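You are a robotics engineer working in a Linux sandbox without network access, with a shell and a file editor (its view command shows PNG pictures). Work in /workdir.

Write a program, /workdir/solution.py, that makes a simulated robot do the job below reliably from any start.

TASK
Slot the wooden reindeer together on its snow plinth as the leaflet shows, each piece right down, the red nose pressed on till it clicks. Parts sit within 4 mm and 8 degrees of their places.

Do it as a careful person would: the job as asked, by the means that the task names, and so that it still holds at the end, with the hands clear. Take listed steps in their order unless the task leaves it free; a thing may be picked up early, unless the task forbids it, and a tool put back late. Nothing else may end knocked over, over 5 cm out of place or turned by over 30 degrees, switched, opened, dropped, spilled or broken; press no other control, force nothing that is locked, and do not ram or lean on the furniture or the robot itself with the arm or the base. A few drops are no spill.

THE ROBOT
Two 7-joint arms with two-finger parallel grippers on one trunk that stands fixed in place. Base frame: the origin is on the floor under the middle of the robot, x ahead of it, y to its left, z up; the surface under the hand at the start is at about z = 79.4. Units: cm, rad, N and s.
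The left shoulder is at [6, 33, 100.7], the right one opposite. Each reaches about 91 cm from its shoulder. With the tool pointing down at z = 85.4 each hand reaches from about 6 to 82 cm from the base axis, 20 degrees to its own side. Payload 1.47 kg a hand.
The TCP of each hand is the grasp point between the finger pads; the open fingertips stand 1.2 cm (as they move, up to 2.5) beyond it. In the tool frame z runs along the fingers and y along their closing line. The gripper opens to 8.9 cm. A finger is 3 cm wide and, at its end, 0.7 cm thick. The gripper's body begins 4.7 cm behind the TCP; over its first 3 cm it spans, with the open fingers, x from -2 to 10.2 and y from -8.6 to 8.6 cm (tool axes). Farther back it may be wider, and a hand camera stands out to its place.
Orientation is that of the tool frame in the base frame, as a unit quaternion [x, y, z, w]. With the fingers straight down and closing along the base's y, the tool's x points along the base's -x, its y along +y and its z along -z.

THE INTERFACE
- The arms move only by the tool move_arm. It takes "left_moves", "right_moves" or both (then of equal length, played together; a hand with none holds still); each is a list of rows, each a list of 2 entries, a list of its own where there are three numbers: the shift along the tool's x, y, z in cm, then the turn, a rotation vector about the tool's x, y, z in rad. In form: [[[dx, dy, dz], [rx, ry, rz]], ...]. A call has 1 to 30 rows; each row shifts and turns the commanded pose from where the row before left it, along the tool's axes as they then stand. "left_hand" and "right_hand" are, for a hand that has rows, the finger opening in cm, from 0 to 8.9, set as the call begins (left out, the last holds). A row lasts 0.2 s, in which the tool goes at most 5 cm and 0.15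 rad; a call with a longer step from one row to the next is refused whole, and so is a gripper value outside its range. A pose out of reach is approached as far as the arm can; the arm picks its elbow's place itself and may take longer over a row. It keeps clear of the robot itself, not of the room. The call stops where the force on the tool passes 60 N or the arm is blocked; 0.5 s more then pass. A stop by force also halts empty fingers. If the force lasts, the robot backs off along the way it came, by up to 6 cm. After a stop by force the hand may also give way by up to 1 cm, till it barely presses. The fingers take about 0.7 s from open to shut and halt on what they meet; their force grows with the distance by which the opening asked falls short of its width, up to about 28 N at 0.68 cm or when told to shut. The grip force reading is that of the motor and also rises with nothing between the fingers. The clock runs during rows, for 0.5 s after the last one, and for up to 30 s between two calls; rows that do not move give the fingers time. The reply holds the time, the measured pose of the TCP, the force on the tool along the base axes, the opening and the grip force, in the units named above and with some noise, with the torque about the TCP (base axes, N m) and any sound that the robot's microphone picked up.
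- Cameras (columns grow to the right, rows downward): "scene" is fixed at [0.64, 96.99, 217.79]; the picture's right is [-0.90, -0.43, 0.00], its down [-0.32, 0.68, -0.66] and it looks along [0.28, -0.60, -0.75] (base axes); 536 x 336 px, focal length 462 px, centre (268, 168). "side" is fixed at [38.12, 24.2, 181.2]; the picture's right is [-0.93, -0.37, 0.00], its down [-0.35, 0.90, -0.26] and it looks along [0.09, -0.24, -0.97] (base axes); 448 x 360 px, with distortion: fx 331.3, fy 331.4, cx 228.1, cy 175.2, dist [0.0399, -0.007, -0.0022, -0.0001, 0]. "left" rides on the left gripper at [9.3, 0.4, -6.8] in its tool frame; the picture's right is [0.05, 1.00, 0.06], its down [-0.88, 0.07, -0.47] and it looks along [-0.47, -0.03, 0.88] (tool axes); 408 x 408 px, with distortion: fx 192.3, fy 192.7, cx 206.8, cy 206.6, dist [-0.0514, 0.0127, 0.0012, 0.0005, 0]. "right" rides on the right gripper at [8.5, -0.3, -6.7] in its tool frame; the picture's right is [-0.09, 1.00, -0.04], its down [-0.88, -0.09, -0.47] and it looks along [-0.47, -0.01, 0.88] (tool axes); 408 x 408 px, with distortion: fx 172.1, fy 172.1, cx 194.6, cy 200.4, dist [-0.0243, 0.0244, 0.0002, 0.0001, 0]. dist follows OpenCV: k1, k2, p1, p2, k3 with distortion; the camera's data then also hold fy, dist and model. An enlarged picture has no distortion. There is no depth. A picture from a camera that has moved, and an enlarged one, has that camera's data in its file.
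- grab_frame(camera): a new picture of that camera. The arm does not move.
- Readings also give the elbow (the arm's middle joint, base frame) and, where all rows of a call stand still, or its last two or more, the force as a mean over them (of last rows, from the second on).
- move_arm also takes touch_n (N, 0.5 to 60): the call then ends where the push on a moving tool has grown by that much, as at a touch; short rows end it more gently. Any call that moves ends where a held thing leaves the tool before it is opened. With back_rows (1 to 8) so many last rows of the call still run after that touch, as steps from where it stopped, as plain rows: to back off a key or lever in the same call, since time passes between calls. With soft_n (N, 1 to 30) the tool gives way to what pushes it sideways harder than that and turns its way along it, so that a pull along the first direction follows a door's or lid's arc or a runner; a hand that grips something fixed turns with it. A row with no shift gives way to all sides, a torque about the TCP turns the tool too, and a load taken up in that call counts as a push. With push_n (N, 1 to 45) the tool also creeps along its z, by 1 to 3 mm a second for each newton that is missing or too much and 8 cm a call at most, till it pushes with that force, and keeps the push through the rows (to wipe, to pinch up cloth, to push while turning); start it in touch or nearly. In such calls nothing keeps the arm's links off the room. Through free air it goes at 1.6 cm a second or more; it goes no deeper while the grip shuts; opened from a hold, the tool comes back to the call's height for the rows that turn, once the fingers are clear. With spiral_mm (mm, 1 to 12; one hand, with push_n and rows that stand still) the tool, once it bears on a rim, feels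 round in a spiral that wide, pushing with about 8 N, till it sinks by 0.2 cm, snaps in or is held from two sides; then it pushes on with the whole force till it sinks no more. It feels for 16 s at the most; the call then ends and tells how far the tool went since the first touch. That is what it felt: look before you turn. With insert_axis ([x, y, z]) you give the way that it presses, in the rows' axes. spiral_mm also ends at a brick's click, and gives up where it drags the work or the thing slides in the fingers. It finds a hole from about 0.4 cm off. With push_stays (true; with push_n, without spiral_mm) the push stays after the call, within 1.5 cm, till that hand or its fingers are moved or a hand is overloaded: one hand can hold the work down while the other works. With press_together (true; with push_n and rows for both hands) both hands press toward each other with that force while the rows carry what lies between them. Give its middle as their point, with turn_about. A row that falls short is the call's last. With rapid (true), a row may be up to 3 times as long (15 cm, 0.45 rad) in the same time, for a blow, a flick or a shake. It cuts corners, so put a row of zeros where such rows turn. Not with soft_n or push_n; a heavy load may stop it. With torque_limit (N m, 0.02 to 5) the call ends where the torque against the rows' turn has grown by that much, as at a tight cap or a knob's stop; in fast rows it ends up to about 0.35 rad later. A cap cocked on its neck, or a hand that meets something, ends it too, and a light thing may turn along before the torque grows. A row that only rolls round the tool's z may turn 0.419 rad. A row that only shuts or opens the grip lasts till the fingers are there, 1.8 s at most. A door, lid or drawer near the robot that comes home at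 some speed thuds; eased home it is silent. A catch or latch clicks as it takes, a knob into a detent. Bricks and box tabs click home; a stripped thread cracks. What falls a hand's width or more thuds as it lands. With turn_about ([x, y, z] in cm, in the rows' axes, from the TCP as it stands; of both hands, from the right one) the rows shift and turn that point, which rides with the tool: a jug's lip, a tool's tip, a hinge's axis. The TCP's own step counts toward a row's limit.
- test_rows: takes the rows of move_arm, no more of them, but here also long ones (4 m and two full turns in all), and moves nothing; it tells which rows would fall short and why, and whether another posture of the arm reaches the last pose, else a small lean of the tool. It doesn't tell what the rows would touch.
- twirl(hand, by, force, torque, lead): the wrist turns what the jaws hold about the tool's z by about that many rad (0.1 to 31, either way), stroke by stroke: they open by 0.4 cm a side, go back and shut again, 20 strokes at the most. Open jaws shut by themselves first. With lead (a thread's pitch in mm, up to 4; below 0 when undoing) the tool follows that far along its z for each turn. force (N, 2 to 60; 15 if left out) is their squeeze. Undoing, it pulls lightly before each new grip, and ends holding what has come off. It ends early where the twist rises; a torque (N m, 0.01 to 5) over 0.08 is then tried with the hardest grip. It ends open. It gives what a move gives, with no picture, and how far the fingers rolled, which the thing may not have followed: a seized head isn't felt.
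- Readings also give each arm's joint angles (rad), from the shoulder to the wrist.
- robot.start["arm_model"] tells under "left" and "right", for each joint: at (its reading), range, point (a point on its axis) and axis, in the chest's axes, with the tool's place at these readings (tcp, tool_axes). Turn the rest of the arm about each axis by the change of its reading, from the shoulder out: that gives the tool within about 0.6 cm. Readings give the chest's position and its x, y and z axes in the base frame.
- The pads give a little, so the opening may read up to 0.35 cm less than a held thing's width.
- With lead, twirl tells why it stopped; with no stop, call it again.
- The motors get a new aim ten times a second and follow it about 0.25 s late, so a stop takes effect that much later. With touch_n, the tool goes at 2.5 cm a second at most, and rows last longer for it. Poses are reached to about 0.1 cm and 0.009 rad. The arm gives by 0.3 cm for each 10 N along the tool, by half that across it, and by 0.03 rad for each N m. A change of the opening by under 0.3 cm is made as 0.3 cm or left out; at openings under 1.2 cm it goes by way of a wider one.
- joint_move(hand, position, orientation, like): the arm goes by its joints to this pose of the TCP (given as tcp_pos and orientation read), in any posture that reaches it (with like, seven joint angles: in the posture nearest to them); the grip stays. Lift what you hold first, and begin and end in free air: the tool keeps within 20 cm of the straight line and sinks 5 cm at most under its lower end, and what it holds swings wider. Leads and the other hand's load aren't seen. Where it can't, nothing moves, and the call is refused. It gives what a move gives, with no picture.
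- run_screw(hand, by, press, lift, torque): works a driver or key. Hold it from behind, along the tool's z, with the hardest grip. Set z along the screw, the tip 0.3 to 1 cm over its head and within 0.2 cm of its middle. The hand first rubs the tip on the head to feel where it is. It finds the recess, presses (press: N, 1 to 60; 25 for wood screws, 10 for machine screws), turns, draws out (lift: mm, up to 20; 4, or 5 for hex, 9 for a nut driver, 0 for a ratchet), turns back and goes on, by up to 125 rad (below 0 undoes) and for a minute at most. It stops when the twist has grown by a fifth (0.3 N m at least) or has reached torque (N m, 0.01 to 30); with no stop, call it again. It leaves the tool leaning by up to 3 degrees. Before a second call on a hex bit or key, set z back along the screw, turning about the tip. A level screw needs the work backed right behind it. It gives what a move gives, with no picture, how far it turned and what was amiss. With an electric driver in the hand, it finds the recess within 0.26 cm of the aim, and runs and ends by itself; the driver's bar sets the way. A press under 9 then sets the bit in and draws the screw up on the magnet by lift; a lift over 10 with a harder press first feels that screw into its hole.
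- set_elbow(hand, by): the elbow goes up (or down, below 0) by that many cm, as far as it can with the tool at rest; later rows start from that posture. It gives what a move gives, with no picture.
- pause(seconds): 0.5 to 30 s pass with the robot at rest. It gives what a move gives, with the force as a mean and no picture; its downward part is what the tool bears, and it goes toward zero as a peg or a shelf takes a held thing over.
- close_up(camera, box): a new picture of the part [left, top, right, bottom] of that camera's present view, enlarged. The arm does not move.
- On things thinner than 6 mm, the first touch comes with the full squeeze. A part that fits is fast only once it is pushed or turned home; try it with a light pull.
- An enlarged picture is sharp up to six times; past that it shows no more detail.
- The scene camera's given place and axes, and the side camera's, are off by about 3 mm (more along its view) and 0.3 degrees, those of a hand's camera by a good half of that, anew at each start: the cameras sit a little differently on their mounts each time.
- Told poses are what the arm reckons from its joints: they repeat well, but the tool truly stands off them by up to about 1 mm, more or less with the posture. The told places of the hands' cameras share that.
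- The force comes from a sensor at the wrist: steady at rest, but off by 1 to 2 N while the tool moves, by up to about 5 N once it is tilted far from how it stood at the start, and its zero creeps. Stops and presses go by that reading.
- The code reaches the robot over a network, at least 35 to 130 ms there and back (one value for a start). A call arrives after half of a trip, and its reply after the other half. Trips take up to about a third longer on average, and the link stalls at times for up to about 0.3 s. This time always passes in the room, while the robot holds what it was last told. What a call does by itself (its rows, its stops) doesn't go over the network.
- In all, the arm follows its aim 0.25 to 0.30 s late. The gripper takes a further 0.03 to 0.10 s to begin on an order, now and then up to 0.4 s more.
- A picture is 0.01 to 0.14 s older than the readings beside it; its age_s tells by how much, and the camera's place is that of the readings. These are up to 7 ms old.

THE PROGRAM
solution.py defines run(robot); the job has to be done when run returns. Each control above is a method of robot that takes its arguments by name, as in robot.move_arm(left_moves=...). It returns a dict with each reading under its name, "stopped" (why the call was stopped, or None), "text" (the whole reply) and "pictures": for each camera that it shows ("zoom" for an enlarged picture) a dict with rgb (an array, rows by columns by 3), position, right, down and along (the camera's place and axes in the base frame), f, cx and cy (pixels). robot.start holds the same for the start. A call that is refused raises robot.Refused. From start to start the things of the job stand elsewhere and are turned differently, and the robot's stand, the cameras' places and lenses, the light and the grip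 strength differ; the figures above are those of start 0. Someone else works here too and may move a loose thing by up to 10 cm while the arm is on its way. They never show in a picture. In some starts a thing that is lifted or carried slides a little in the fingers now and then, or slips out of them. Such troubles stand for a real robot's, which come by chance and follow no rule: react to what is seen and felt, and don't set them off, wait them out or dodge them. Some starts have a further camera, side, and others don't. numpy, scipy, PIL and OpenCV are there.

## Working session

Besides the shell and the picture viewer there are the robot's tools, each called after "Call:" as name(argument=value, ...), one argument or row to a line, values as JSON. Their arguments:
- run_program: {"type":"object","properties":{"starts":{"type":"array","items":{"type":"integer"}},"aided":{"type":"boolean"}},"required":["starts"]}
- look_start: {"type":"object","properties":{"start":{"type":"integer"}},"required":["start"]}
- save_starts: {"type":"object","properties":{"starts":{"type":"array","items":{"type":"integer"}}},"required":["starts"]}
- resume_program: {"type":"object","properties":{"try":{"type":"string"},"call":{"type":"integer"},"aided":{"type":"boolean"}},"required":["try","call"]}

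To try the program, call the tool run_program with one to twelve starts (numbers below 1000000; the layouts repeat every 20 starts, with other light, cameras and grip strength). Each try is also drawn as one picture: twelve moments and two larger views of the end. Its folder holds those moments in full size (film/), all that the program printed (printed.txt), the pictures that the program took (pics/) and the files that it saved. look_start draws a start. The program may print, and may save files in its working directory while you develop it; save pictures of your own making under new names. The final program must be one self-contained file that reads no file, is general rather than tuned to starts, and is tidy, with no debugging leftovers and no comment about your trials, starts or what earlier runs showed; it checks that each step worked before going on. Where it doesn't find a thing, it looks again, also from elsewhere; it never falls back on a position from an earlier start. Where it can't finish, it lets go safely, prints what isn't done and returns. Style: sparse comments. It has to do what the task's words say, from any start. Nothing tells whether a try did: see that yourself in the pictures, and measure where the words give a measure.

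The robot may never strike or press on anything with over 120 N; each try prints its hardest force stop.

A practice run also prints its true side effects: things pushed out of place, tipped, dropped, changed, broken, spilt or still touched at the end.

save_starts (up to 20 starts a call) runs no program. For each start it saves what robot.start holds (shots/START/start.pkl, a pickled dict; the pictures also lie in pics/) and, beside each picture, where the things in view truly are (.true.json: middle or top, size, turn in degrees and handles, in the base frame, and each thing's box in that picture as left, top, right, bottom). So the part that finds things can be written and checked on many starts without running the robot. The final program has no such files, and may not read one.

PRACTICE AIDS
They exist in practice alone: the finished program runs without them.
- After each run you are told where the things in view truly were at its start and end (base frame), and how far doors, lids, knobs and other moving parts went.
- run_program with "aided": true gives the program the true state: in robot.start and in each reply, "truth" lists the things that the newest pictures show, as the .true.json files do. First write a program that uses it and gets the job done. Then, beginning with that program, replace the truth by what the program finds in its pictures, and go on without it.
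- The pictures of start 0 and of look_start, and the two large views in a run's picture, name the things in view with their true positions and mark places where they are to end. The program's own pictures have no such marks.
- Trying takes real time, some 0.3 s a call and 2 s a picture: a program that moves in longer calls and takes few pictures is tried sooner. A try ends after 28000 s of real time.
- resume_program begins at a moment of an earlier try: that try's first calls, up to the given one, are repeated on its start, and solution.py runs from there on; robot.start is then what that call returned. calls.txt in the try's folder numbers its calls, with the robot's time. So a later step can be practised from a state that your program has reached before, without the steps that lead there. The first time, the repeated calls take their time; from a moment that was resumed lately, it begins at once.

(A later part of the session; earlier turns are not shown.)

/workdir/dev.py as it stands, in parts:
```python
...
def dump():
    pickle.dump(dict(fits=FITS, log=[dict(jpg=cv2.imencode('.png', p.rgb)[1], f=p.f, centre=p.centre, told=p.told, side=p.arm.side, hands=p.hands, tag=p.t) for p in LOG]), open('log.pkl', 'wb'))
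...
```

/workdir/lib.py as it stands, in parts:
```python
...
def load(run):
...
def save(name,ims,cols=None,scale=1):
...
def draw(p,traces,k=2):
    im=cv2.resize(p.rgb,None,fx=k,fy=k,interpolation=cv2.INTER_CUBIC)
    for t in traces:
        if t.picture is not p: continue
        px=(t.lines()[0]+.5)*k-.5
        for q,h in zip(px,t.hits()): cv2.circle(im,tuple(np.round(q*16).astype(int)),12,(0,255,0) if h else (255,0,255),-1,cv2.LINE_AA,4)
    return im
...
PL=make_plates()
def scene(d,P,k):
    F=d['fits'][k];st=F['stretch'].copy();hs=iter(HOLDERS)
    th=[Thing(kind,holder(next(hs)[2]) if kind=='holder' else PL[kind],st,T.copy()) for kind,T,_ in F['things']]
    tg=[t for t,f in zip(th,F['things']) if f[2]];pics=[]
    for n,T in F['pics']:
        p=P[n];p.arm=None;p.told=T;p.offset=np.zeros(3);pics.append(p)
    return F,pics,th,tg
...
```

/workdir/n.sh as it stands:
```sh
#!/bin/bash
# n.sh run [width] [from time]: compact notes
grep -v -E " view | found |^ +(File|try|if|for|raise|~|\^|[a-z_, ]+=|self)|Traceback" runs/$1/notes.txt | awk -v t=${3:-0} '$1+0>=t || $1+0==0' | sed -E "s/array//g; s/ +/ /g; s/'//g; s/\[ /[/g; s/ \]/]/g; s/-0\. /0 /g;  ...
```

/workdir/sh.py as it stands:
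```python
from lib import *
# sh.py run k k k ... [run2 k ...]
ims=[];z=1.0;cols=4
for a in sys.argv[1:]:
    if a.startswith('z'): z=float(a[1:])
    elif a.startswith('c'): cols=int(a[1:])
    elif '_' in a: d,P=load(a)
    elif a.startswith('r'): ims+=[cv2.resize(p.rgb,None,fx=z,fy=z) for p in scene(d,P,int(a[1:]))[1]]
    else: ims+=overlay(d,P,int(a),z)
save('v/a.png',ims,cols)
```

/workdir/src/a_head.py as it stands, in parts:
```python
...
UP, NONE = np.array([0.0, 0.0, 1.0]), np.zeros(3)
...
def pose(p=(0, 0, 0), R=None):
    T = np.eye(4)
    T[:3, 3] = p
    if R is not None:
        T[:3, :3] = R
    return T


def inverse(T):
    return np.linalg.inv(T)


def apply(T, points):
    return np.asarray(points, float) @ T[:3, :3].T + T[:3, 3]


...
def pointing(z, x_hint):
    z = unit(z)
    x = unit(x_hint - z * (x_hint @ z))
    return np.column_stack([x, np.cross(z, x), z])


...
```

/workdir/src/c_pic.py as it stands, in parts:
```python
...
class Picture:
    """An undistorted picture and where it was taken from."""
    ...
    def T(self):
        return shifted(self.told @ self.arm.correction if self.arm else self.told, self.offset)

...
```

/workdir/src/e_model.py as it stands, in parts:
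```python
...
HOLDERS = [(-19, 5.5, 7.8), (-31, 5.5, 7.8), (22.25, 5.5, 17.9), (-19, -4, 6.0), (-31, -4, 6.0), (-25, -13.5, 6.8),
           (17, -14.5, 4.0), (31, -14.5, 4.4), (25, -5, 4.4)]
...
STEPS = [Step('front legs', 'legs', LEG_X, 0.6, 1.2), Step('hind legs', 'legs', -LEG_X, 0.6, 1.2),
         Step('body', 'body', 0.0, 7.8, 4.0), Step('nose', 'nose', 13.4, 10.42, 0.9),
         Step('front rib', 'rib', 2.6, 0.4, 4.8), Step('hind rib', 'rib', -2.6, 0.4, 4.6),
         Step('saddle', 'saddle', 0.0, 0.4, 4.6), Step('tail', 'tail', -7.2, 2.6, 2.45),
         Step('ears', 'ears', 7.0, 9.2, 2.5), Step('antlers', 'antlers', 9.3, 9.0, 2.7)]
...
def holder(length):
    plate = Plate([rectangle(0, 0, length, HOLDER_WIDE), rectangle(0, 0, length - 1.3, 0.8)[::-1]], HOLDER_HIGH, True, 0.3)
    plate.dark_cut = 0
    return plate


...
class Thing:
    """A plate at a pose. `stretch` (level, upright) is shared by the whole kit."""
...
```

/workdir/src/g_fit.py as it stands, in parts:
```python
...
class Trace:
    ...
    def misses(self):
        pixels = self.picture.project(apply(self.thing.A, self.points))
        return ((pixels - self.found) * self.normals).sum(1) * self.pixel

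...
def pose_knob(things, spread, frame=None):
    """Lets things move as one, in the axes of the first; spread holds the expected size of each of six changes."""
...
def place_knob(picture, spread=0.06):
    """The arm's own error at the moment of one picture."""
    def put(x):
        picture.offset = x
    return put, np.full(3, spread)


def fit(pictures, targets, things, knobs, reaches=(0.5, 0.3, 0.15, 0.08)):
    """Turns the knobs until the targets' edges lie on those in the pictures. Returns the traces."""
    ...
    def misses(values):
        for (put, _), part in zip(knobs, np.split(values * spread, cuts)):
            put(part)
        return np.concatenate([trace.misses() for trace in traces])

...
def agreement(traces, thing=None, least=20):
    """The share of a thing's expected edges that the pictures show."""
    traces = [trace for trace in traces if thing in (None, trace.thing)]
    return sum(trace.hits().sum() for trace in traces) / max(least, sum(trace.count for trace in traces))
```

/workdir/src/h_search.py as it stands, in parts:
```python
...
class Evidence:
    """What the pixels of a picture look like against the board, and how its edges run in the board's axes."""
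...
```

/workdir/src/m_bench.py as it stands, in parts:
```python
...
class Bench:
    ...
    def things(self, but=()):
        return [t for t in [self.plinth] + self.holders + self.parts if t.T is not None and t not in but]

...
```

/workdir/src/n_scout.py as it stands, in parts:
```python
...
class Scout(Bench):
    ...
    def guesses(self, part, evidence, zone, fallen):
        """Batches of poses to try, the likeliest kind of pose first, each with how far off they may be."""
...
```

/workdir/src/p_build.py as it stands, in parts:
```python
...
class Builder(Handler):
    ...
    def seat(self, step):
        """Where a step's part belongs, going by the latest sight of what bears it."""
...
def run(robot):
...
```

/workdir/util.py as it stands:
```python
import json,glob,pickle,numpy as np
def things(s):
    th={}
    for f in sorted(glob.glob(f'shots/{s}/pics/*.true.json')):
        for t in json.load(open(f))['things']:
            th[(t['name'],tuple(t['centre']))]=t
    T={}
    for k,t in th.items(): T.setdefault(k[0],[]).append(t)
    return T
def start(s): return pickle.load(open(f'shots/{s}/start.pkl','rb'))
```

```bash
cd /workdir && python3 sh.py 034_start0 36 37 r37 z1 c3 && cat src/g_fit.py
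```

```text
# ---------------------------------------------------------------- fitting shapes to pictures

def sample(image, pixels):
    pixels = np.asarray(pixels, np.float32)
    grid = pixels.reshape(len(pixels), -1, 2)
    values = cv2.remap(image, grid[..., 0], grid[..., 1], cv2.INTER_LINEAR, borderMode=cv2.BORDER_REPLICATE)
    return values.reshape(pixels.shape[:-1] + image.shape[2:])


def ramp(value, zero, one):
    return np.clip((value - zero) / (one - zero), 0, 1)


def tint(rgb):
    """Brightness, red over green and green over blue, as logarithms."""
    log = np.log(rgb + 10.0)
    return np.stack([np.log(rgb.mean(-1) + 10.0), log[..., 0] - log[..., 1], log[..., 1] - log[..., 2]], -1)


def in_sight(picture, points, things):
    eye = picture.T[:3, 3]
    seen = picture.inside(picture.project(points), 3)
    for thing in things:
        seen[seen] = ~thing.hides(eye, points[seen])
    for T, opening in picture.hands:
        seen[seen] = ~hand_hides(T, opening, eye, points[seen])
    return seen


class Trace:
    """The edges of one thing in one picture."""

    def __init__(self, picture, thing, things):
        self.picture, self.thing = picture, thing
        plate, A = thing.plate, thing.A
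        eye = apply(inverse(A), picture.T[:3, 3])
        self.pixel = max((thing.middle - picture.T[:3, 3]) @ picture.T[:3, 2], 5.0) / picture.f
        points, tangents, outward, face, clear = plate.edges(eye)
        seen = in_sight(picture, apply(A, points + 0.06 * clear), things)
        across = points * [1, 1, -1]
        self.points, self.tangents, self.outward = points, tangents, outward
        pixels, normals = self.lines()
        band = ((picture.project(apply(A, across)) - pixels) * normals).sum(1)
        # contrast: 1 where the dark cut lies inside, -1 where it lies outside, 0 where only the face shows
        contrast = np.where(face > 0, np.where(band > 1.0, -1, 0), 1) * plate.dark_cut
        seen &= (face > 0) | (np.abs(band) > 2.5) | (tangents[:, 2] > 0.5)
        # edges that run toward the eye are thinned out in step with their foreshortening
        seen &= np.arange(len(seen)) * 0.618 % 1 < np.linalg.norm(np.cross(tangents, unit(eye - points)), axis=1)
        self.points, self.tangents, self.outward = points[seen], tangents[seen], outward[seen]
        self.contrast, self.count = contrast[seen], int(seen.sum())
        self.weight, self.found, self.normals = np.zeros(self.count), pixels[seen], normals[seen]
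        inner = plate.face_points(eye)
        self.inner = inner[in_sight(picture, apply(A, inner), things)]

    def lines(self):
        A, project = self.thing.A, self.picture.project
        pixels = project(apply(A, self.points))
        normals = unit(project(apply(A, self.points + 0.01 * self.tangents)) - pixels)[:, ::-1] * [1, -1]
        away = project(apply(A, self.points + 0.01 * self.outward)) - pixels
        return pixels, normals * np.where((normals * away).sum(1) < 0, -1, 1)[:, None]

    def search(self, reach):
        """Looks for each edge point within `reach` cm of where it is expected."""
        pixels, self.normals = self.lines()
        grain = max(1.0, 0.035 / self.pixel)
        reach = max(reach / self.pixel, 2.5 * grain)
        offsets = grain * np.arange(-np.ceil(reach / grain) - 3, np.ceil(reach / grain) + 3.1, 0.5)
        image = self.picture.smooth
        profile = sample(image, pixels[:, None] + offsets[:, None] * self.normals[:, None])
        slope = 2 * gaussian_filter1d(profile, 1.2, axis=1, order=1)
        contrast = self.contrast[:, None]
        colourful = np.sqrt(slope.mean(2) ** 2 + 6 * slope.var(2))
        slope = np.where(contrast == 0, colourful, contrast * slope.mean(2))
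        inside, outside = np.roll(profile, 4, 1), np.roll(profile, -4, 1)
        step = contrast * np.log((outside.max(2) + 6) / (inside.max(2) + 6))
        likely = np.where(contrast == 0, 1.0, ramp(step, -0.1, 0.5))
        if len(self.inner) >= 4:
            colour = np.median(tint(sample(image, self.picture.project(apply(self.thing.A, self.inner)))), axis=0)
            spread = np.r_[0.8, 0.12 + 0.35 * np.abs(colour[1:])]
            like = np.exp(-0.5 * (((tint(inside) - colour) / spread) ** 2).sum(2))
            likely = likely * np.where(contrast <= 0, like, 1.0)
        peak = (slope > np.roll(slope, 1, 1)) & (slope >= np.roll(slope, -1, 1)) & (np.abs(offsets) <= reach)
        merit = peak * likely * np.sqrt(ramp(slope / (profile.mean(2) + 25), 0.02, 0.16))
        k = np.clip((merit * np.exp(-0.7 * (offsets / reach) ** 2)).argmax(1), 1, len(offsets) - 2)
        n = np.arange(self.count)
        a, b, c = slope[n, k - 1], slope[n, k], slope[n, k + 1]
        offset = offsets[k] + 0.25 * grain * np.clip((c - a) / np.maximum(2 * b - a - c, 1e-6), -1, 1)
        self.found, self.weight = pixels + offset[:, None] * self.normals, merit[n, k]

    def misses(self):
        pixels = self.picture.project(apply(self.thing.A, self.points))
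        return ((pixels - self.found) * self.normals).sum(1) * self.pixel

    def hits(self):
        return (np.abs(self.misses()) < max(0.06, 1.1 * self.pixel)) & (self.weight > 0.2)


def pose_knob(things, spread, frame=None):
    """Lets things move as one, in the axes of the first; spread holds the expected size of each of six changes."""
    base = things[0].T.copy() if frame is None else frame
    offsets = [inverse(base) @ thing.T for thing in things]

    def put(x):
        moved = base @ pose(x[:3], rot(x[3:]))
        for thing, offset in zip(things, offsets):
            thing.T = moved @ offset
    return put, np.array(spread, float)


def stretch_knob(stretch, spread):
    base = stretch.copy()

    def put(x):
        stretch[:] = base + x
    return put, np.array(spread, float)


def mount_knob(arm):
    def put(x):
        arm.correction = pose(x[:3], rot(x[3:]))
    return put, np.array([0.2, 0.2, 0.25, 0.003, 0.003, 0.003])


def place_knob(picture, spread=0.06):
    """The arm's own error at the moment of one picture."""
    def put(x):
        picture.offset = x
    return put, np.full(3, spread)


def fit(pictures, targets, things, knobs, reaches=(0.5, 0.3, 0.15, 0.08)):
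    """Turns the knobs until the targets' edges lie on those in the pictures. Returns the traces."""
    spread = np.concatenate([s for _, s in knobs])
    cuts = np.cumsum([len(s) for _, s in knobs])[:-1]
    x, traces = np.zeros(len(spread)), []

    def misses(values):
        for (put, _), part in zip(knobs, np.split(values * spread, cuts)):
            put(part)
        return np.concatenate([trace.misses() for trace in traces])

    for reach in reaches:
        traces = [Trace(picture, target, things) for picture in pictures for target in targets]
        traces = [trace for trace in traces if trace.count >= 5]
        if not traces:
            break
        for trace in traces:
            trace.search(reach)
        trust = np.concatenate([t.weight * min(1, 50 / t.count) / (0.03 ** 2 + t.pixel ** 2) for t in traces])
        width = np.concatenate([np.full(t.count, max(reach / 4, 0.8 * t.pixel)) for t in traces])
        base = misses(x)
        J = np.column_stack([(misses(x + step) - base) / 0.01 if s else 0 * base
                             for step, s in zip(0.01 * np.eye(len(x)), spread)])
        change = np.zeros(len(x))
        for ease in (3, 2, 1.4, 1, 1, 1):
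            w = trust / (1 + ((base + J @ change) / (ease * width)) ** 2) ** 1.5
            change = -np.linalg.solve(J.T @ (J * w[:, None]) + np.eye(len(x)), J.T @ (w * base) + x)
        x = x + change
        misses(x)
    return traces


def agreement(traces, thing=None, least=20):
    """The share of a thing's expected edges that the pictures show."""
    traces = [trace for trace in traces if thing in (None, trace.thing)]
    return sum(trace.hits().sum() for trace in traces) / max(least, sum(trace.count for trace in traces))
```

View /workdir/v/a.png

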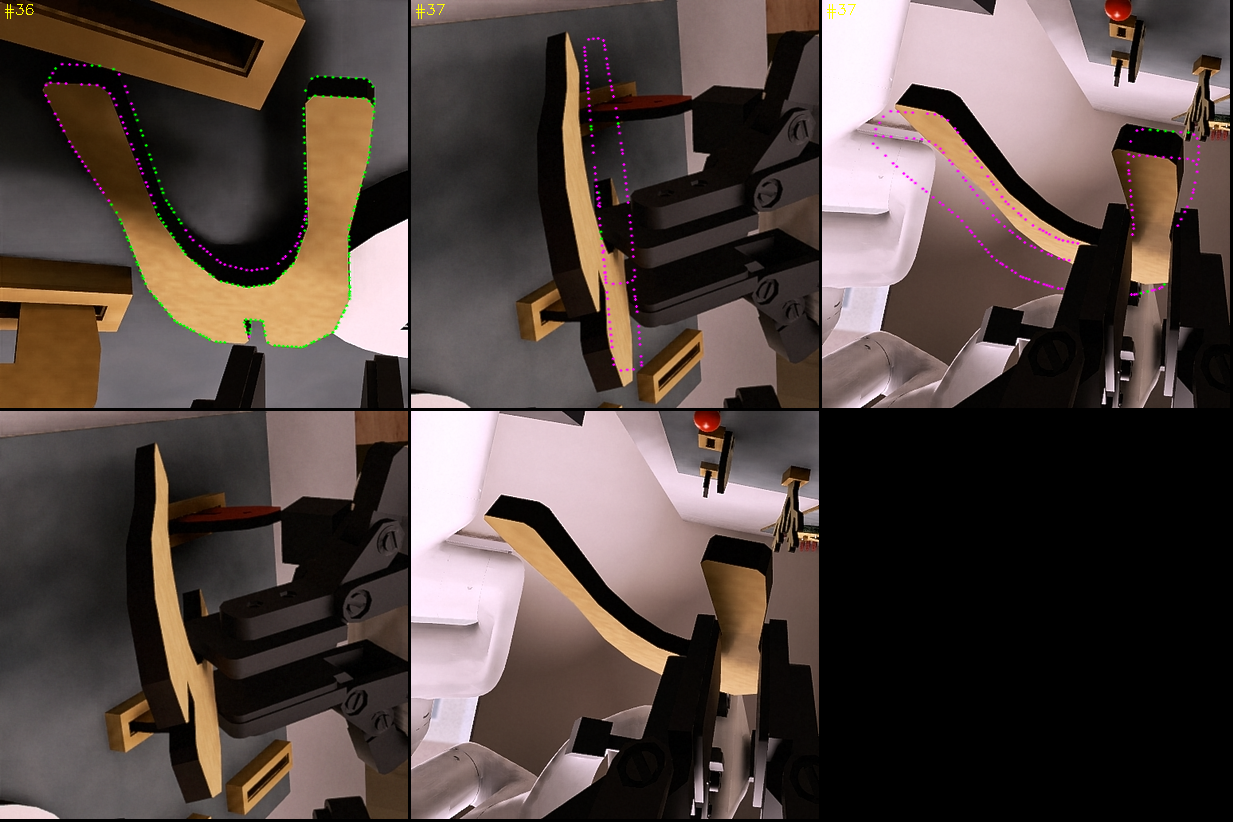

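```bash
cd /workdir && python3 sh.py 034_start0 r46 109 z1 c3; ./n.sh 034_start34 170 270 | grep -v -E "confirm|support|SEATED|piece (legs|body)|crowded" | head -40; ./n.sh 034_start14 170 200 | grep -v -E "confirm|support|SEATED|piece (legs|body)|crowded" | head; grep -E "hole|found nose" runs/034_start{14,34}/notes.txt | head -4
```

```text
 292.3 hole .08 [-.1 .28 .96] 162.81 true [-.01 -.04 -.11] 146
 292.3 FOUND nose .78 [-5.63 -12.78 .77] y [-.99 -.12 .] z [. 0 1.] true [-.01 -.04 -.11] 146
 292.3 search nose [-16.07 7.93 -24.45 -.45] #45
 292.3 pick nose right ball .0 tip [. 0 .23] [1. 0 .] [. 0 -1.] z [. 0 -1.]
 302.9 grip 1.94 2.05 [.4 -.5 .3] [.01 .05 .01]
 304.3 piece nose #47 .57 [.02 -.05 .09 0 0 -.] [0 0 -.6] [. 0 .] [32 .62] true [.02 -.07 .03] 146
 304.3 hole .14 [-.1 .52 .85] 147.71 true [.02 -.07 .03] 146
 322.6 piece nose #48 .77 [.06 .06 -.08 0 0 .] [32 .59 33 .94] true [-.13 .05 .04] 80
 322.6 hole .45 [-.76 -.61 -.22] 77.08 true [-.13 .05 .04] 80
 322.6 TROUBLE no grasp suits the nose
 322.6 put down nose [.7  .71 -.07] [.11 .11 -.99]
 331.4 ! right move_arm [.3 -.6 .3] row 13 right hand: touch
 360.5 hole .14 [-.11 -.34 .93] 158.96 true [-.02 -.1  -.1] 146
 360.5 FOUND nose .8 [-4.04 -12.91 .79] y [-.99 -.12 .] z [. 0 1.] true [-.02 -.1  -.1] 146
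 360.5 search nose [-15.93 8.07 -24.55 -.55] #61
 360.5 pick nose right ball .0 tip [. 0 .23] [1. 0 .] [. 0 -1.] z [. 0 -1.]
 371.3 grip 1.94 2.05 [.6 -.2 -.3] [0 -.01 .09]
 372.7 piece nose #63 .4 [0 0 . 0 0 .] [32 .44] true [.05 -.13 -.02] 146
 390.8 piece nose #64 .8 [.04 .07 .06 0 0 -.] [33 .7 32 .91] true [-.02 -.04 .13] 148
 390.8 hole .4 [-.73 -.62 -.28] 73.57 true [-.02 -.04 .13] 148
 390.8 TROUBLE no grasp suits the nose
 390.8 put down nose [.49 .86 -.12] [.07 .13 -.99]
 399.7 ! right move_arm [.3 -.6 .3] row 13 right hand: touch
 429.4 hole .16 [-.17 .27 .95] 161.21 true [.03 0  -.03] 146
 429.4 FOUND nose .75 [-4.15 -12.76 .86] y [-.99 -.12 .] z [. 0 1.] true [.03 0  -.03] 146
 429.4 search nose [-15.95 8.05 -24.58 -.58] #77
 429.4 pick nose right ball .0 tip [. 0 .23] [1. 0 .] [. 0 -1.] z [. 0 -1.]
 440.8 grip 1.94 2.05 [. -.4 -.4] [.02 .07 .01]
 442.2 piece nose #79 .63 [.01 -.03 .16 0 0 .] [32 .69] true [-.01 -.09 .06] 145
 442.2 hole .0 [.04 0 -1.] 2.09 true [-.01 -.09 .06] 145
 460.5 piece nose #80 .68 [.17 0 -.22 0 0 -.] [36 .47 36 .89] true [-.28 .04 -.09] 82
 460.5 hole .38 [.67 -.73 .14] 97.83 true [-.28 .04 -.09] 82
 460.5 TROUBLE no grasp suits the nose
 460.5 put down nose [-.49 .36 -.8] [-.12 .09 -.99]
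 469.4 ! right move_arm [.1 -.2 .2] row 13 right hand: touch
 502.1 hole .19 [-.23 -.29 .93] 158.13 true [-.07 -.01 -.05] 146
 502.1 FOUND nose .77 [-4.11 -13.06 .83] y [-.99 -.12 .] z [. 0 1.] true [-.07 -.01 -.05] 146
 502.1 search nose [-15.97 8.03 -24.43 -.43] #93
 502.1 pick nose right ball .0 tip [. 0 .23] [1. 0 .] [. 0 -1.] z [. 0 -1.]
 512.6 grip 2.02 2.05 [.5 -.2 -.3] [-.01 -.06 -.]
 202.9 ! right move_arm [.1 -.3 .2] row 19 right hand: touch
 202.9 down [.06 .02 .]
 206.1 TROUBLE no grasp suits the nose
runs/034_start14/notes.txt:  66.5 hole 0.1 [-0.81  0.52  0.27] 105.76 ('true', array([0.05, 0.06, 0.06]), 122)
runs/034_start14/notes.txt:  66.5 found nose 0.76 [ 12.87 -20.32  -0.11] y [-0.99 -0.12  0.  ] z [0. 0. 1.] ('true', array([0.05, 0.06, 0.06]), 122)
runs/034_start34/notes.txt:  66.3 hole 0.37 [ 0.06 -0.09  0.99] 174.08 ('true', array([-0.03,  0.01, -0.01]), 180)
runs/034_start34/notes.txt:  66.3 found nose 0.83 [ 13.33 -23.08  -0.03] y [-0.98  0.17  0.09] z [-0.1  -0.03 -0.99] ('true', array([-0.03,  0.01, -0.01]), 180)
```

View /workdir/v/a.png

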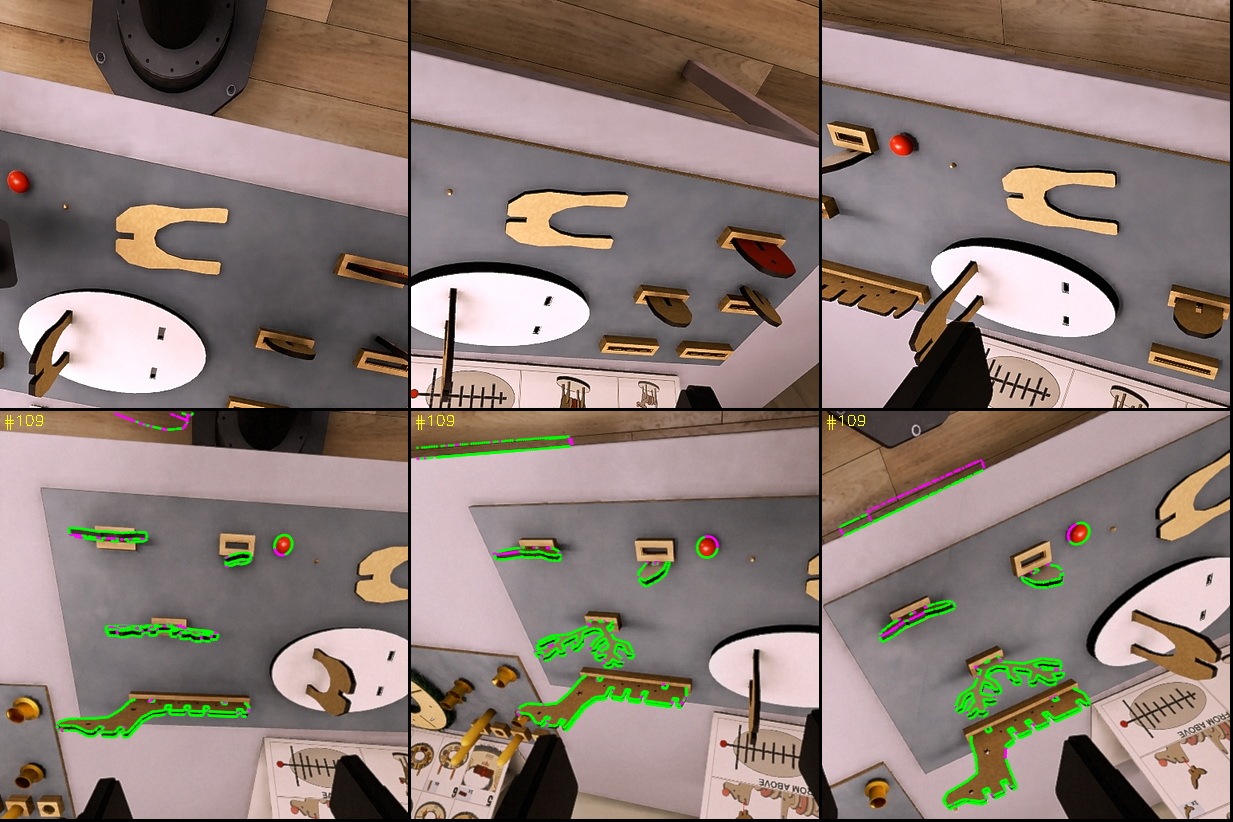

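```bash
cd /workdir && cat > t4.py <<'EOF'
from lib import *
import lib
def off(p): return ''
lib.off=off
class FakeRobot:
    def __init__(s,n): s.start=start(n)
def rebuild(run,k,n=None):
    n=int(run.split('start')[1])%20 if n is None else n
    d,P=load(run);F,pics,th,tg=scene(d,P,k)
    b=Builder(FakeRobot(n));b.stretch[:]=F['stretch']
    F0=d['fits'][0];lv=lambda T:pose(T[:3,3],pointing(UP,T[:3,0]));b.board.T=lv(F0['things'][0][1]);b.plinth.T=lv(th[0].T)
    b.holders=[Thing('holder',t.plate,b.stretch,t.T) for t in th if t.kind=='holder']
    for t in th[10:]:
        p=next(p for p in b.parts if p.kind==t.kind and p.T is None);p.T=t.T
    b.truth=F['truth']
    return b,pics
def prebuild(b,n):
    for step in STEPS[len(b.built):n]:
        part=next(p for p in b.loose if p.kind==step.kind);part.T=b.seat(step);b.built[part]=inverse(b.plinth.T)@part.T
EOF
cat > t11.py <<'EOF'
from t4 import *
b,pics=rebuild('034_start0',46)
print([(p.kind,p.T is None) for p in b.parts])
part=next(p for p in b.parts if p.T is None)
ev=[Evidence(p,b.board) for p in pics]
zone=(-16.25,7.75,-24.48,-.48)
for poses,spread in b.guesses(part,ev,zone,True):
    print('batch',len(poses))
    for part.T in poses[:6]:
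        m=apply(inverse(b.board.T),part.middle)
        traces = fit(pics, [part], b.things(), [pose_knob([part], spread, pose(part.middle))],(spread[0], 0.45, 0.3, 0.15, 0.08))
        print(m,apply(inverse(b.board.T),part.middle),[(t.count,round(float(agreement([t])),2)) for t in traces])
EOF
python3 t11.py
```

```text
[('body', False), ('legs', False), ('legs', True), ('antlers', False), ('saddle', False), ('nose', False), ('rib', False), ('rib', False), ('ears', False), ('tail', False)]
batch 0
batch 5
[  3.045 -28.88    5.764] [  2.816 -28.94    5.781] [(100, 0.09), (179, 0.07), (203, 0.17)]
[ -7.205 -29.38    5.764] [ -6.914 -29.266   5.77 ] [(124, 0.1), (147, 0.26), (189, 0.05)]
[-10.705 -28.63    5.764] [-10.879 -28.689   5.762] [(185, 0.1), (167, 0.54), (182, 0.11)]
[ -8.705 -28.88    5.764] [ -8.896 -28.992   5.761] [(156, 0.12), (158, 0.27), (196, 0.06)]
[  5.545 -28.63    5.764] [  5.157 -28.724   5.764] [(102, 0.1), (172, 0.13), (84, 0.12)]
batch 5
[  3.045 -28.88    5.764] [  2.816 -28.94    5.781] [(100, 0.09), (179, 0.07), (203, 0.17)]
[ -7.205 -29.38    5.764] [ -6.914 -29.266   5.77 ] [(124, 0.1), (147, 0.26), (189, 0.05)]
[-10.705 -28.63    5.764] [-10.879 -28.689   5.762] [(185, 0.1), (167, 0.54), (182, 0.11)]
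[ -8.705 -28.88    5.764] [ -8.896 -28.992   5.761] [(156, 0.12), (158, 0.27), (196, 0.06)]
[  5.545 -28.63    5.764] [  5.157 -28.724   5.764] [(102, 0.1), (172, 0.13), (84, 0.12)]
batch 14
[-10.455 -30.38   -0.563] [-10.64  -30.179  -0.602] [(365, 0.09), (263, 0.17), (165, 0.22)]
[ -8.705 -30.13   -0.563] [ -8.651 -29.85   -0.449] [(356, 0.08), (303, 0.17), (175, 0.18)]
[-11.705 -32.13   -0.563] [-11.671 -32.097  -0.618] [(193, 0.22), (253, 0.11), (128, 0.19)]
[-12.955 -30.13    0.316] [-13.05  -29.791   0.555] [(351, 0.15), (302, 0.24), (139, 0.37)]
[-11.705 -30.38   -0.563] [-11.614 -30.756  -0.696] [(230, 0.2), (304, 0.12), (159, 0.18)]
[ -9.205 -30.38    1.489] [ -8.904 -30.214   1.791] [(343, 0.06), (262, 0.24), (174, 0.29)]
batch 14
[-10.455 -30.38   -0.563] [-10.64  -30.179  -0.602] [(365, 0.09), (263, 0.17), (165, 0.22)]
[ -8.705 -30.13   -0.563] [ -8.651 -29.85   -0.449] [(356, 0.08), (303, 0.17), (175, 0.18)]
[-11.705 -32.13   -0.563] [-11.671 -32.097  -0.618] [(193, 0.22), (253, 0.11), (128, 0.19)]
[-12.955 -30.13    0.316] [-13.05  -29.791   0.555] [(351, 0.15), (302, 0.24), (139, 0.37)]
[-11.705 -30.38   -0.563] [-11.614 -30.756  -0.696] [(230, 0.2), (304, 0.12), (159, 0.18)]
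[ -9.205 -30.38    1.489] [ -8.904 -30.214   1.791] [(343, 0.06), (262, 0.24), (174, 0.29)]
batch 24
[  3.545 -27.63    5.693] [  3.411 -27.121   6.148] [(196, 0.12), (84, 0.48), (177, 0.58)]
[  2.545 -27.88    7.193] [  2.207 -27.727   8.539] [(134, 0.19), (102, 0.52), (153, 0.57)]
[  3.295 -28.88    7.85 ] [  3.105 -28.737   7.887] [(95, 0.11), (349, 0.21), (79, 0.13)]
[ -7.205 -29.13    7.264] [ -7.723 -29.283   7.701] [(116, 0.07), (161, 0.3), (195, 0.09)]
[  2.795 -27.63    6.264] [  2.403 -27.3     6.845] [(248, 0.16), (130, 0.54), (199, 0.61)]
[  5.795 -28.38    6.35 ] [  4.957 -28.48    6.586] [(135, 0.13), (334, 0.23), (81, 0.14)]
```

```bash
cd /workdir && cat mm.py; ls shots | head -30 | tr '\n' ' '; python3 mm.py 5 0.5 'shots/*/pics/000_scene.png'; ls v
```

```text
import sys,glob,cv2,numpy as np
fs=sum([sorted(glob.glob(a)) for a in sys.argv[3:]],[]);cols=int(sys.argv[1]);k=float(sys.argv[2])
ims=[cv2.resize(cv2.imread(f),None,fx=k,fy=k,interpolation=cv2.INTER_AREA) for f in fs];rows=[]
for i in range(0,len(ims),cols):
    r=ims[i:i+cols];H=max(x.shape[0] for x in r);rows.append(np.hstack([np.pad(x,((0,H-x.shape[0]),(0,3),(0,0))) for x in r]))
W=max(r.shape[1] for r in rows);cv2.imwrite('v/a.png',np.vstack([np.pad(r,((0,3),(0,W-r.shape[1]),(0,0))) for r in rows]))
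0 1 10 11 12 13 14 15 16 17 18 19 2 20 21 22 23 24 25 26 27 28 29 3 30 31 32 33 34 35 a.png
all_scene0.png
all_scene1.png
all_side0.png
all_side1.png
b.png
o.txt
o1.txt
o2.txt
```

View /workdir/v/a.png

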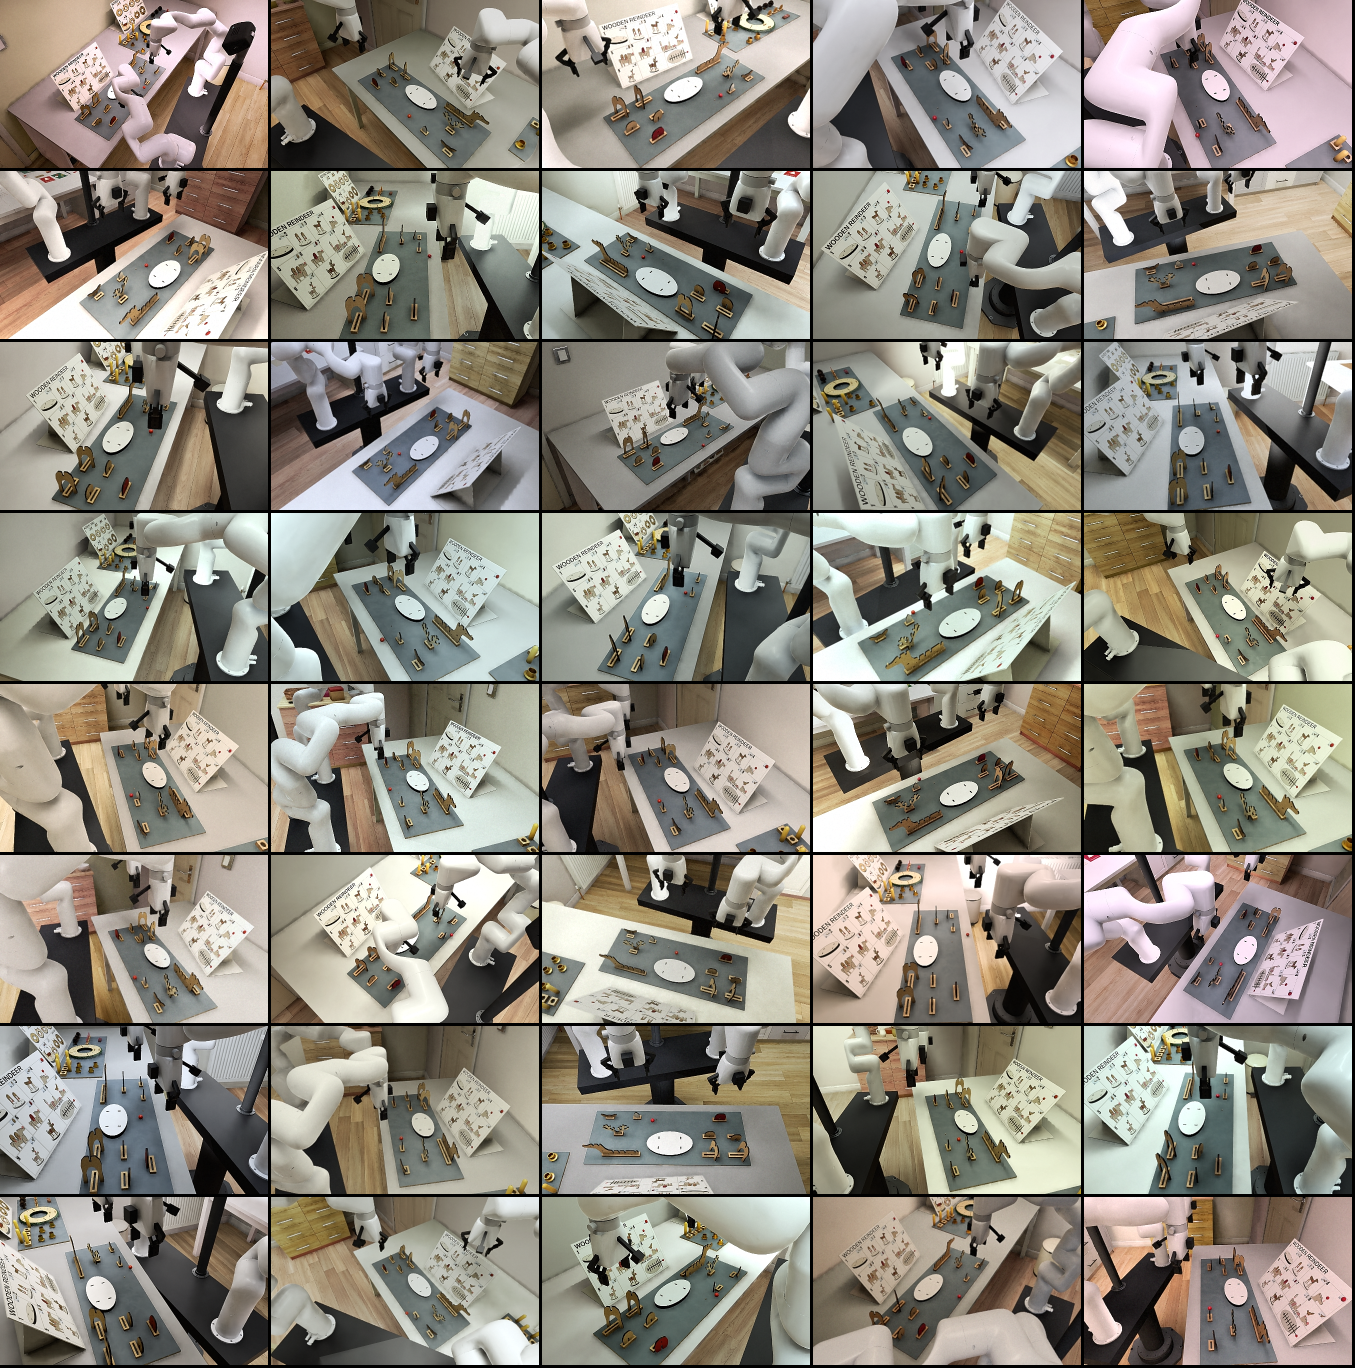

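```bash
cd /workdir && python3 sh.py 034_start34 z0.65 r46 47 48 r48 r64 r80 034_start1 r78 r79 r80 r81 r82 c6
```

```text
(no output)
```

View /workdir/v/a.png

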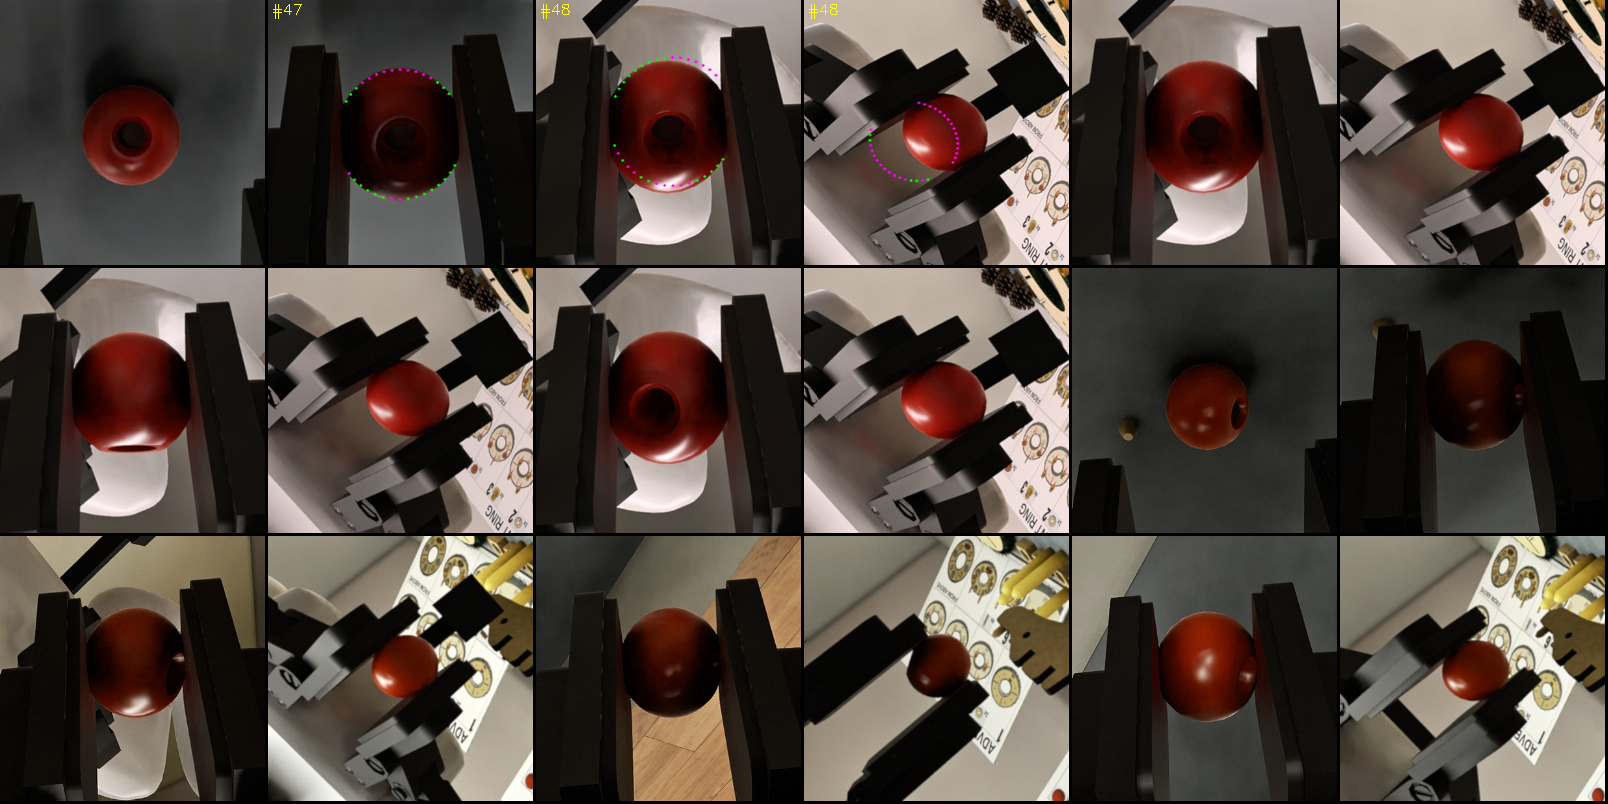

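```bash
cd /workdir && grep -h "piece nose" runs/03[14]_start{1??,12}/notes.txt | awk '{print $5}' | tr '\n' ' '; grep -h "found nose" runs/03[14]_*/notes.txt | awk '{print $4}' | tr '\n' ' '; cat > t12.py <<'EOF'
from lib import *
S=[]
for r in sorted(glob.glob('runs/03[14]_*')):
    d,P=load(r[5:])
    for k,F in enumerate(d['fits']):
        tg=[t for t in F['things'] if t[2]]
        if len(tg)==1 and tg[0][0]=='nose' and (F['tag']=='piece' or len(F['pics'])==1):
            F,pics,th,tg=scene(d,P,k)
            tr=[t for t in F['truth'] or [] if t['name']=='red nose']
            S.append(dict(run=r[5:],k=k,tag=F['tag'],pics=[dict(p.z,told=p.T) for p in pics],things=F['things'],stretch=F['stretch'],truth=tr[0] if tr else None))
pickle.dump(S,open('noses.pkl','wb'));print([(s['run'],s['k'],s['truth'] and s['truth']['tilt']) for s in S if s['tag']=='confirm']);print(S[0]['truth'])
EOF
python3 t12.py
```

```text
[-0.04 [ [ [-0.04 [ [-0.01 [ [-0.02 [-0.25 [-0. [ [-0.12 [-0.06 [ [-0. [ [-0. [ [-0.07 [ 0.9 0.94 0.93 0.99 1.0 0.96 0.94 0.95 0.99 1.0 0.91 0.82 0.97 1.0 0.96 0.92 0.91 0.88 0.97 0.98 0.69 0.81 0.91 0.86 0.79 0.97 0.85 0.85 0.62 0.9 0.76 0.92 1.0 0.86 0.76 0.83 [('031_start102', 19, 0), ('031_start108', 14, 0), ('031_start109', 12, 0), ('031_start111', 15, 0), ('031_start117', 13, 0), ('034_start1', 64, 0), ('034_start1', 78, 122), ('034_start1', 96, 146), ('034_start100', 31, 0), ('034_start102', 26, 0), ('034_start111', 22, 0), ('034_start12', 26, 0), ('034_start34', 30, 180), ('034_start34', 46, 146), ('034_start34', 62, 146), ('034_start34', 78, 146), ('034_start34', 94, 146), ('034_start34', 110, 146), ('034_start34', 126, 146), ('034_start34', 142, 146)]
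{'name': 'red nose', 'centre': [40.9, -7.3, 69.7], 'size': [1.8, 1.8, 1.6], 'yaw': -27.0, 'tilt': 0, 'foot_top_z': [68.9, 70.5]}
```

```bash
cd /workdir && cat > t13.py <<'EOF'
from lib import *
S=pickle.load(open('noses.pkl','rb'))
def unpack(s):
    pics=[]
    for z in s['pics']:
        T=z['told'];p=Picture(dict(rgb=cv2.imdecode(z['jpg'],1),position=T[:3,3],right=T[:3,0],down=T[:3,1],along=T[:3,2],f=z['f'],cx=z['centre'][0]+.5,cy=z['centre'][1]+.5));p.hands=z['hands'];pics.append(p)
    st=s['stretch'].copy();hs=iter(HOLDERS)
    th=[Thing(kind,holder(next(hs)[2]) if kind=='holder' else PL[kind],st,T.copy()) for kind,T,_ in s['things']]
    return pics,th,next(t for t in th if t.kind=='nose')
if __name__=='__main__':
  ims=[]
  for s in S:
    pics,th,n=unpack(s)
    tr=fit(pics,[n],th,[pose_knob([n],[.3,.3,.3,0,0,0])]+[place_knob(p,.1) for p in pics[1:]],(.6,.4,.25,.12,.07))
    if agreement(tr)<.75: print(s['run'],s['k'],s['tag'],s['truth']['tilt'],[(t.count,round(float(agreement([t])),2),round(float((t.weight>.2).mean()),2),round(float(np.median(t.misses())),3)) for t in tr]);ims+=[draw(p,tr,.5) for p in pics]
  for r in ['034_start0','034_start100','031_start100','034_start14']:
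    d,P=load(r);F,pics,th,tg=scene(d,P,0);n=[t for t in th if t.kind=='nose']
    if not n: continue
    tr=fit(pics[-3:],n,th,[pose_knob(n,[.3,.3,.3,0,0,0])])
    print(r,[(t.count,round(float(agreement([t])),2),round(float((t.weight>.2).mean()),2),round(float(np.median(t.misses())),3)) for t in tr])
  save('v/a.png',ims[:32],8)
EOF
python3 t13.py
```

```text
034_start1 79 piece 122 [(32, 0.59, 0.59, -0.005)]
034_start1 80 piece 99 [(36, 0.25, 0.42, 0.007), (35, 0.74, 0.77, 0.006)]
034_start1 81 piece 122 [(32, 0.56, 0.56, -0.003), (21, 0.67, 0.86, 0.004)]
034_start1 97 piece 146 [(34, 0.38, 0.53, 0.112)]
034_start34 31 piece 180 [(39, 0.59, 0.79, 0.032)]
034_start34 47 piece 146 [(32, 0.66, 0.72, -0.002)]
034_start34 48 piece 80 [(36, 0.58, 0.72, 0.042), (37, 0.03, 0.22, -0.016)]
034_start34 63 piece 146 [(32, 0.44, 0.53, 0.041)]
034_start34 64 piece 148 [(32, 0.69, 0.88, 0.002), (33, 0.15, 0.24, 0.029)]
034_start34 79 piece 145 [(32, 0.69, 0.69, -0.006)]
034_start34 80 piece 82 [(35, 0.6, 0.74, 0.031), (35, 0.26, 0.29, 0.006)]
034_start34 95 piece 146 [(35, 0.46, 0.66, 0.002)]
034_start34 111 piece 146 [(32, 0.44, 0.47, 0.068)]
034_start34 112 piece 81 [(34, 0.41, 0.65, 0.073), (33, 0.67, 0.76, 0.003)]
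034_start34 127 piece 145 [(32, 0.66, 0.66, -0.001)]
034_start34 143 piece 148 [(32, 0.66, 0.66, -0.003)]
034_start0 [(48, 0.88, 1.0, 0.07), (48, 0.9, 1.0, 0.092), (48, 0.67, 1.0, 0.097)]
034_start100 [(48, 0.81, 0.98, 0.04), (48, 0.79, 1.0, 0.048), (48, 0.65, 0.98, 0.075)]
031_start100 [(48, 0.83, 1.0, 0.039), (48, 0.77, 1.0, 0.049), (48, 0.73, 1.0, 0.073)]
034_start14 [(48, 0.65, 0.98, 0.067), (48, 0.9, 1.0, 0.06), (48, 0.71, 1.0, 0.049)]
```

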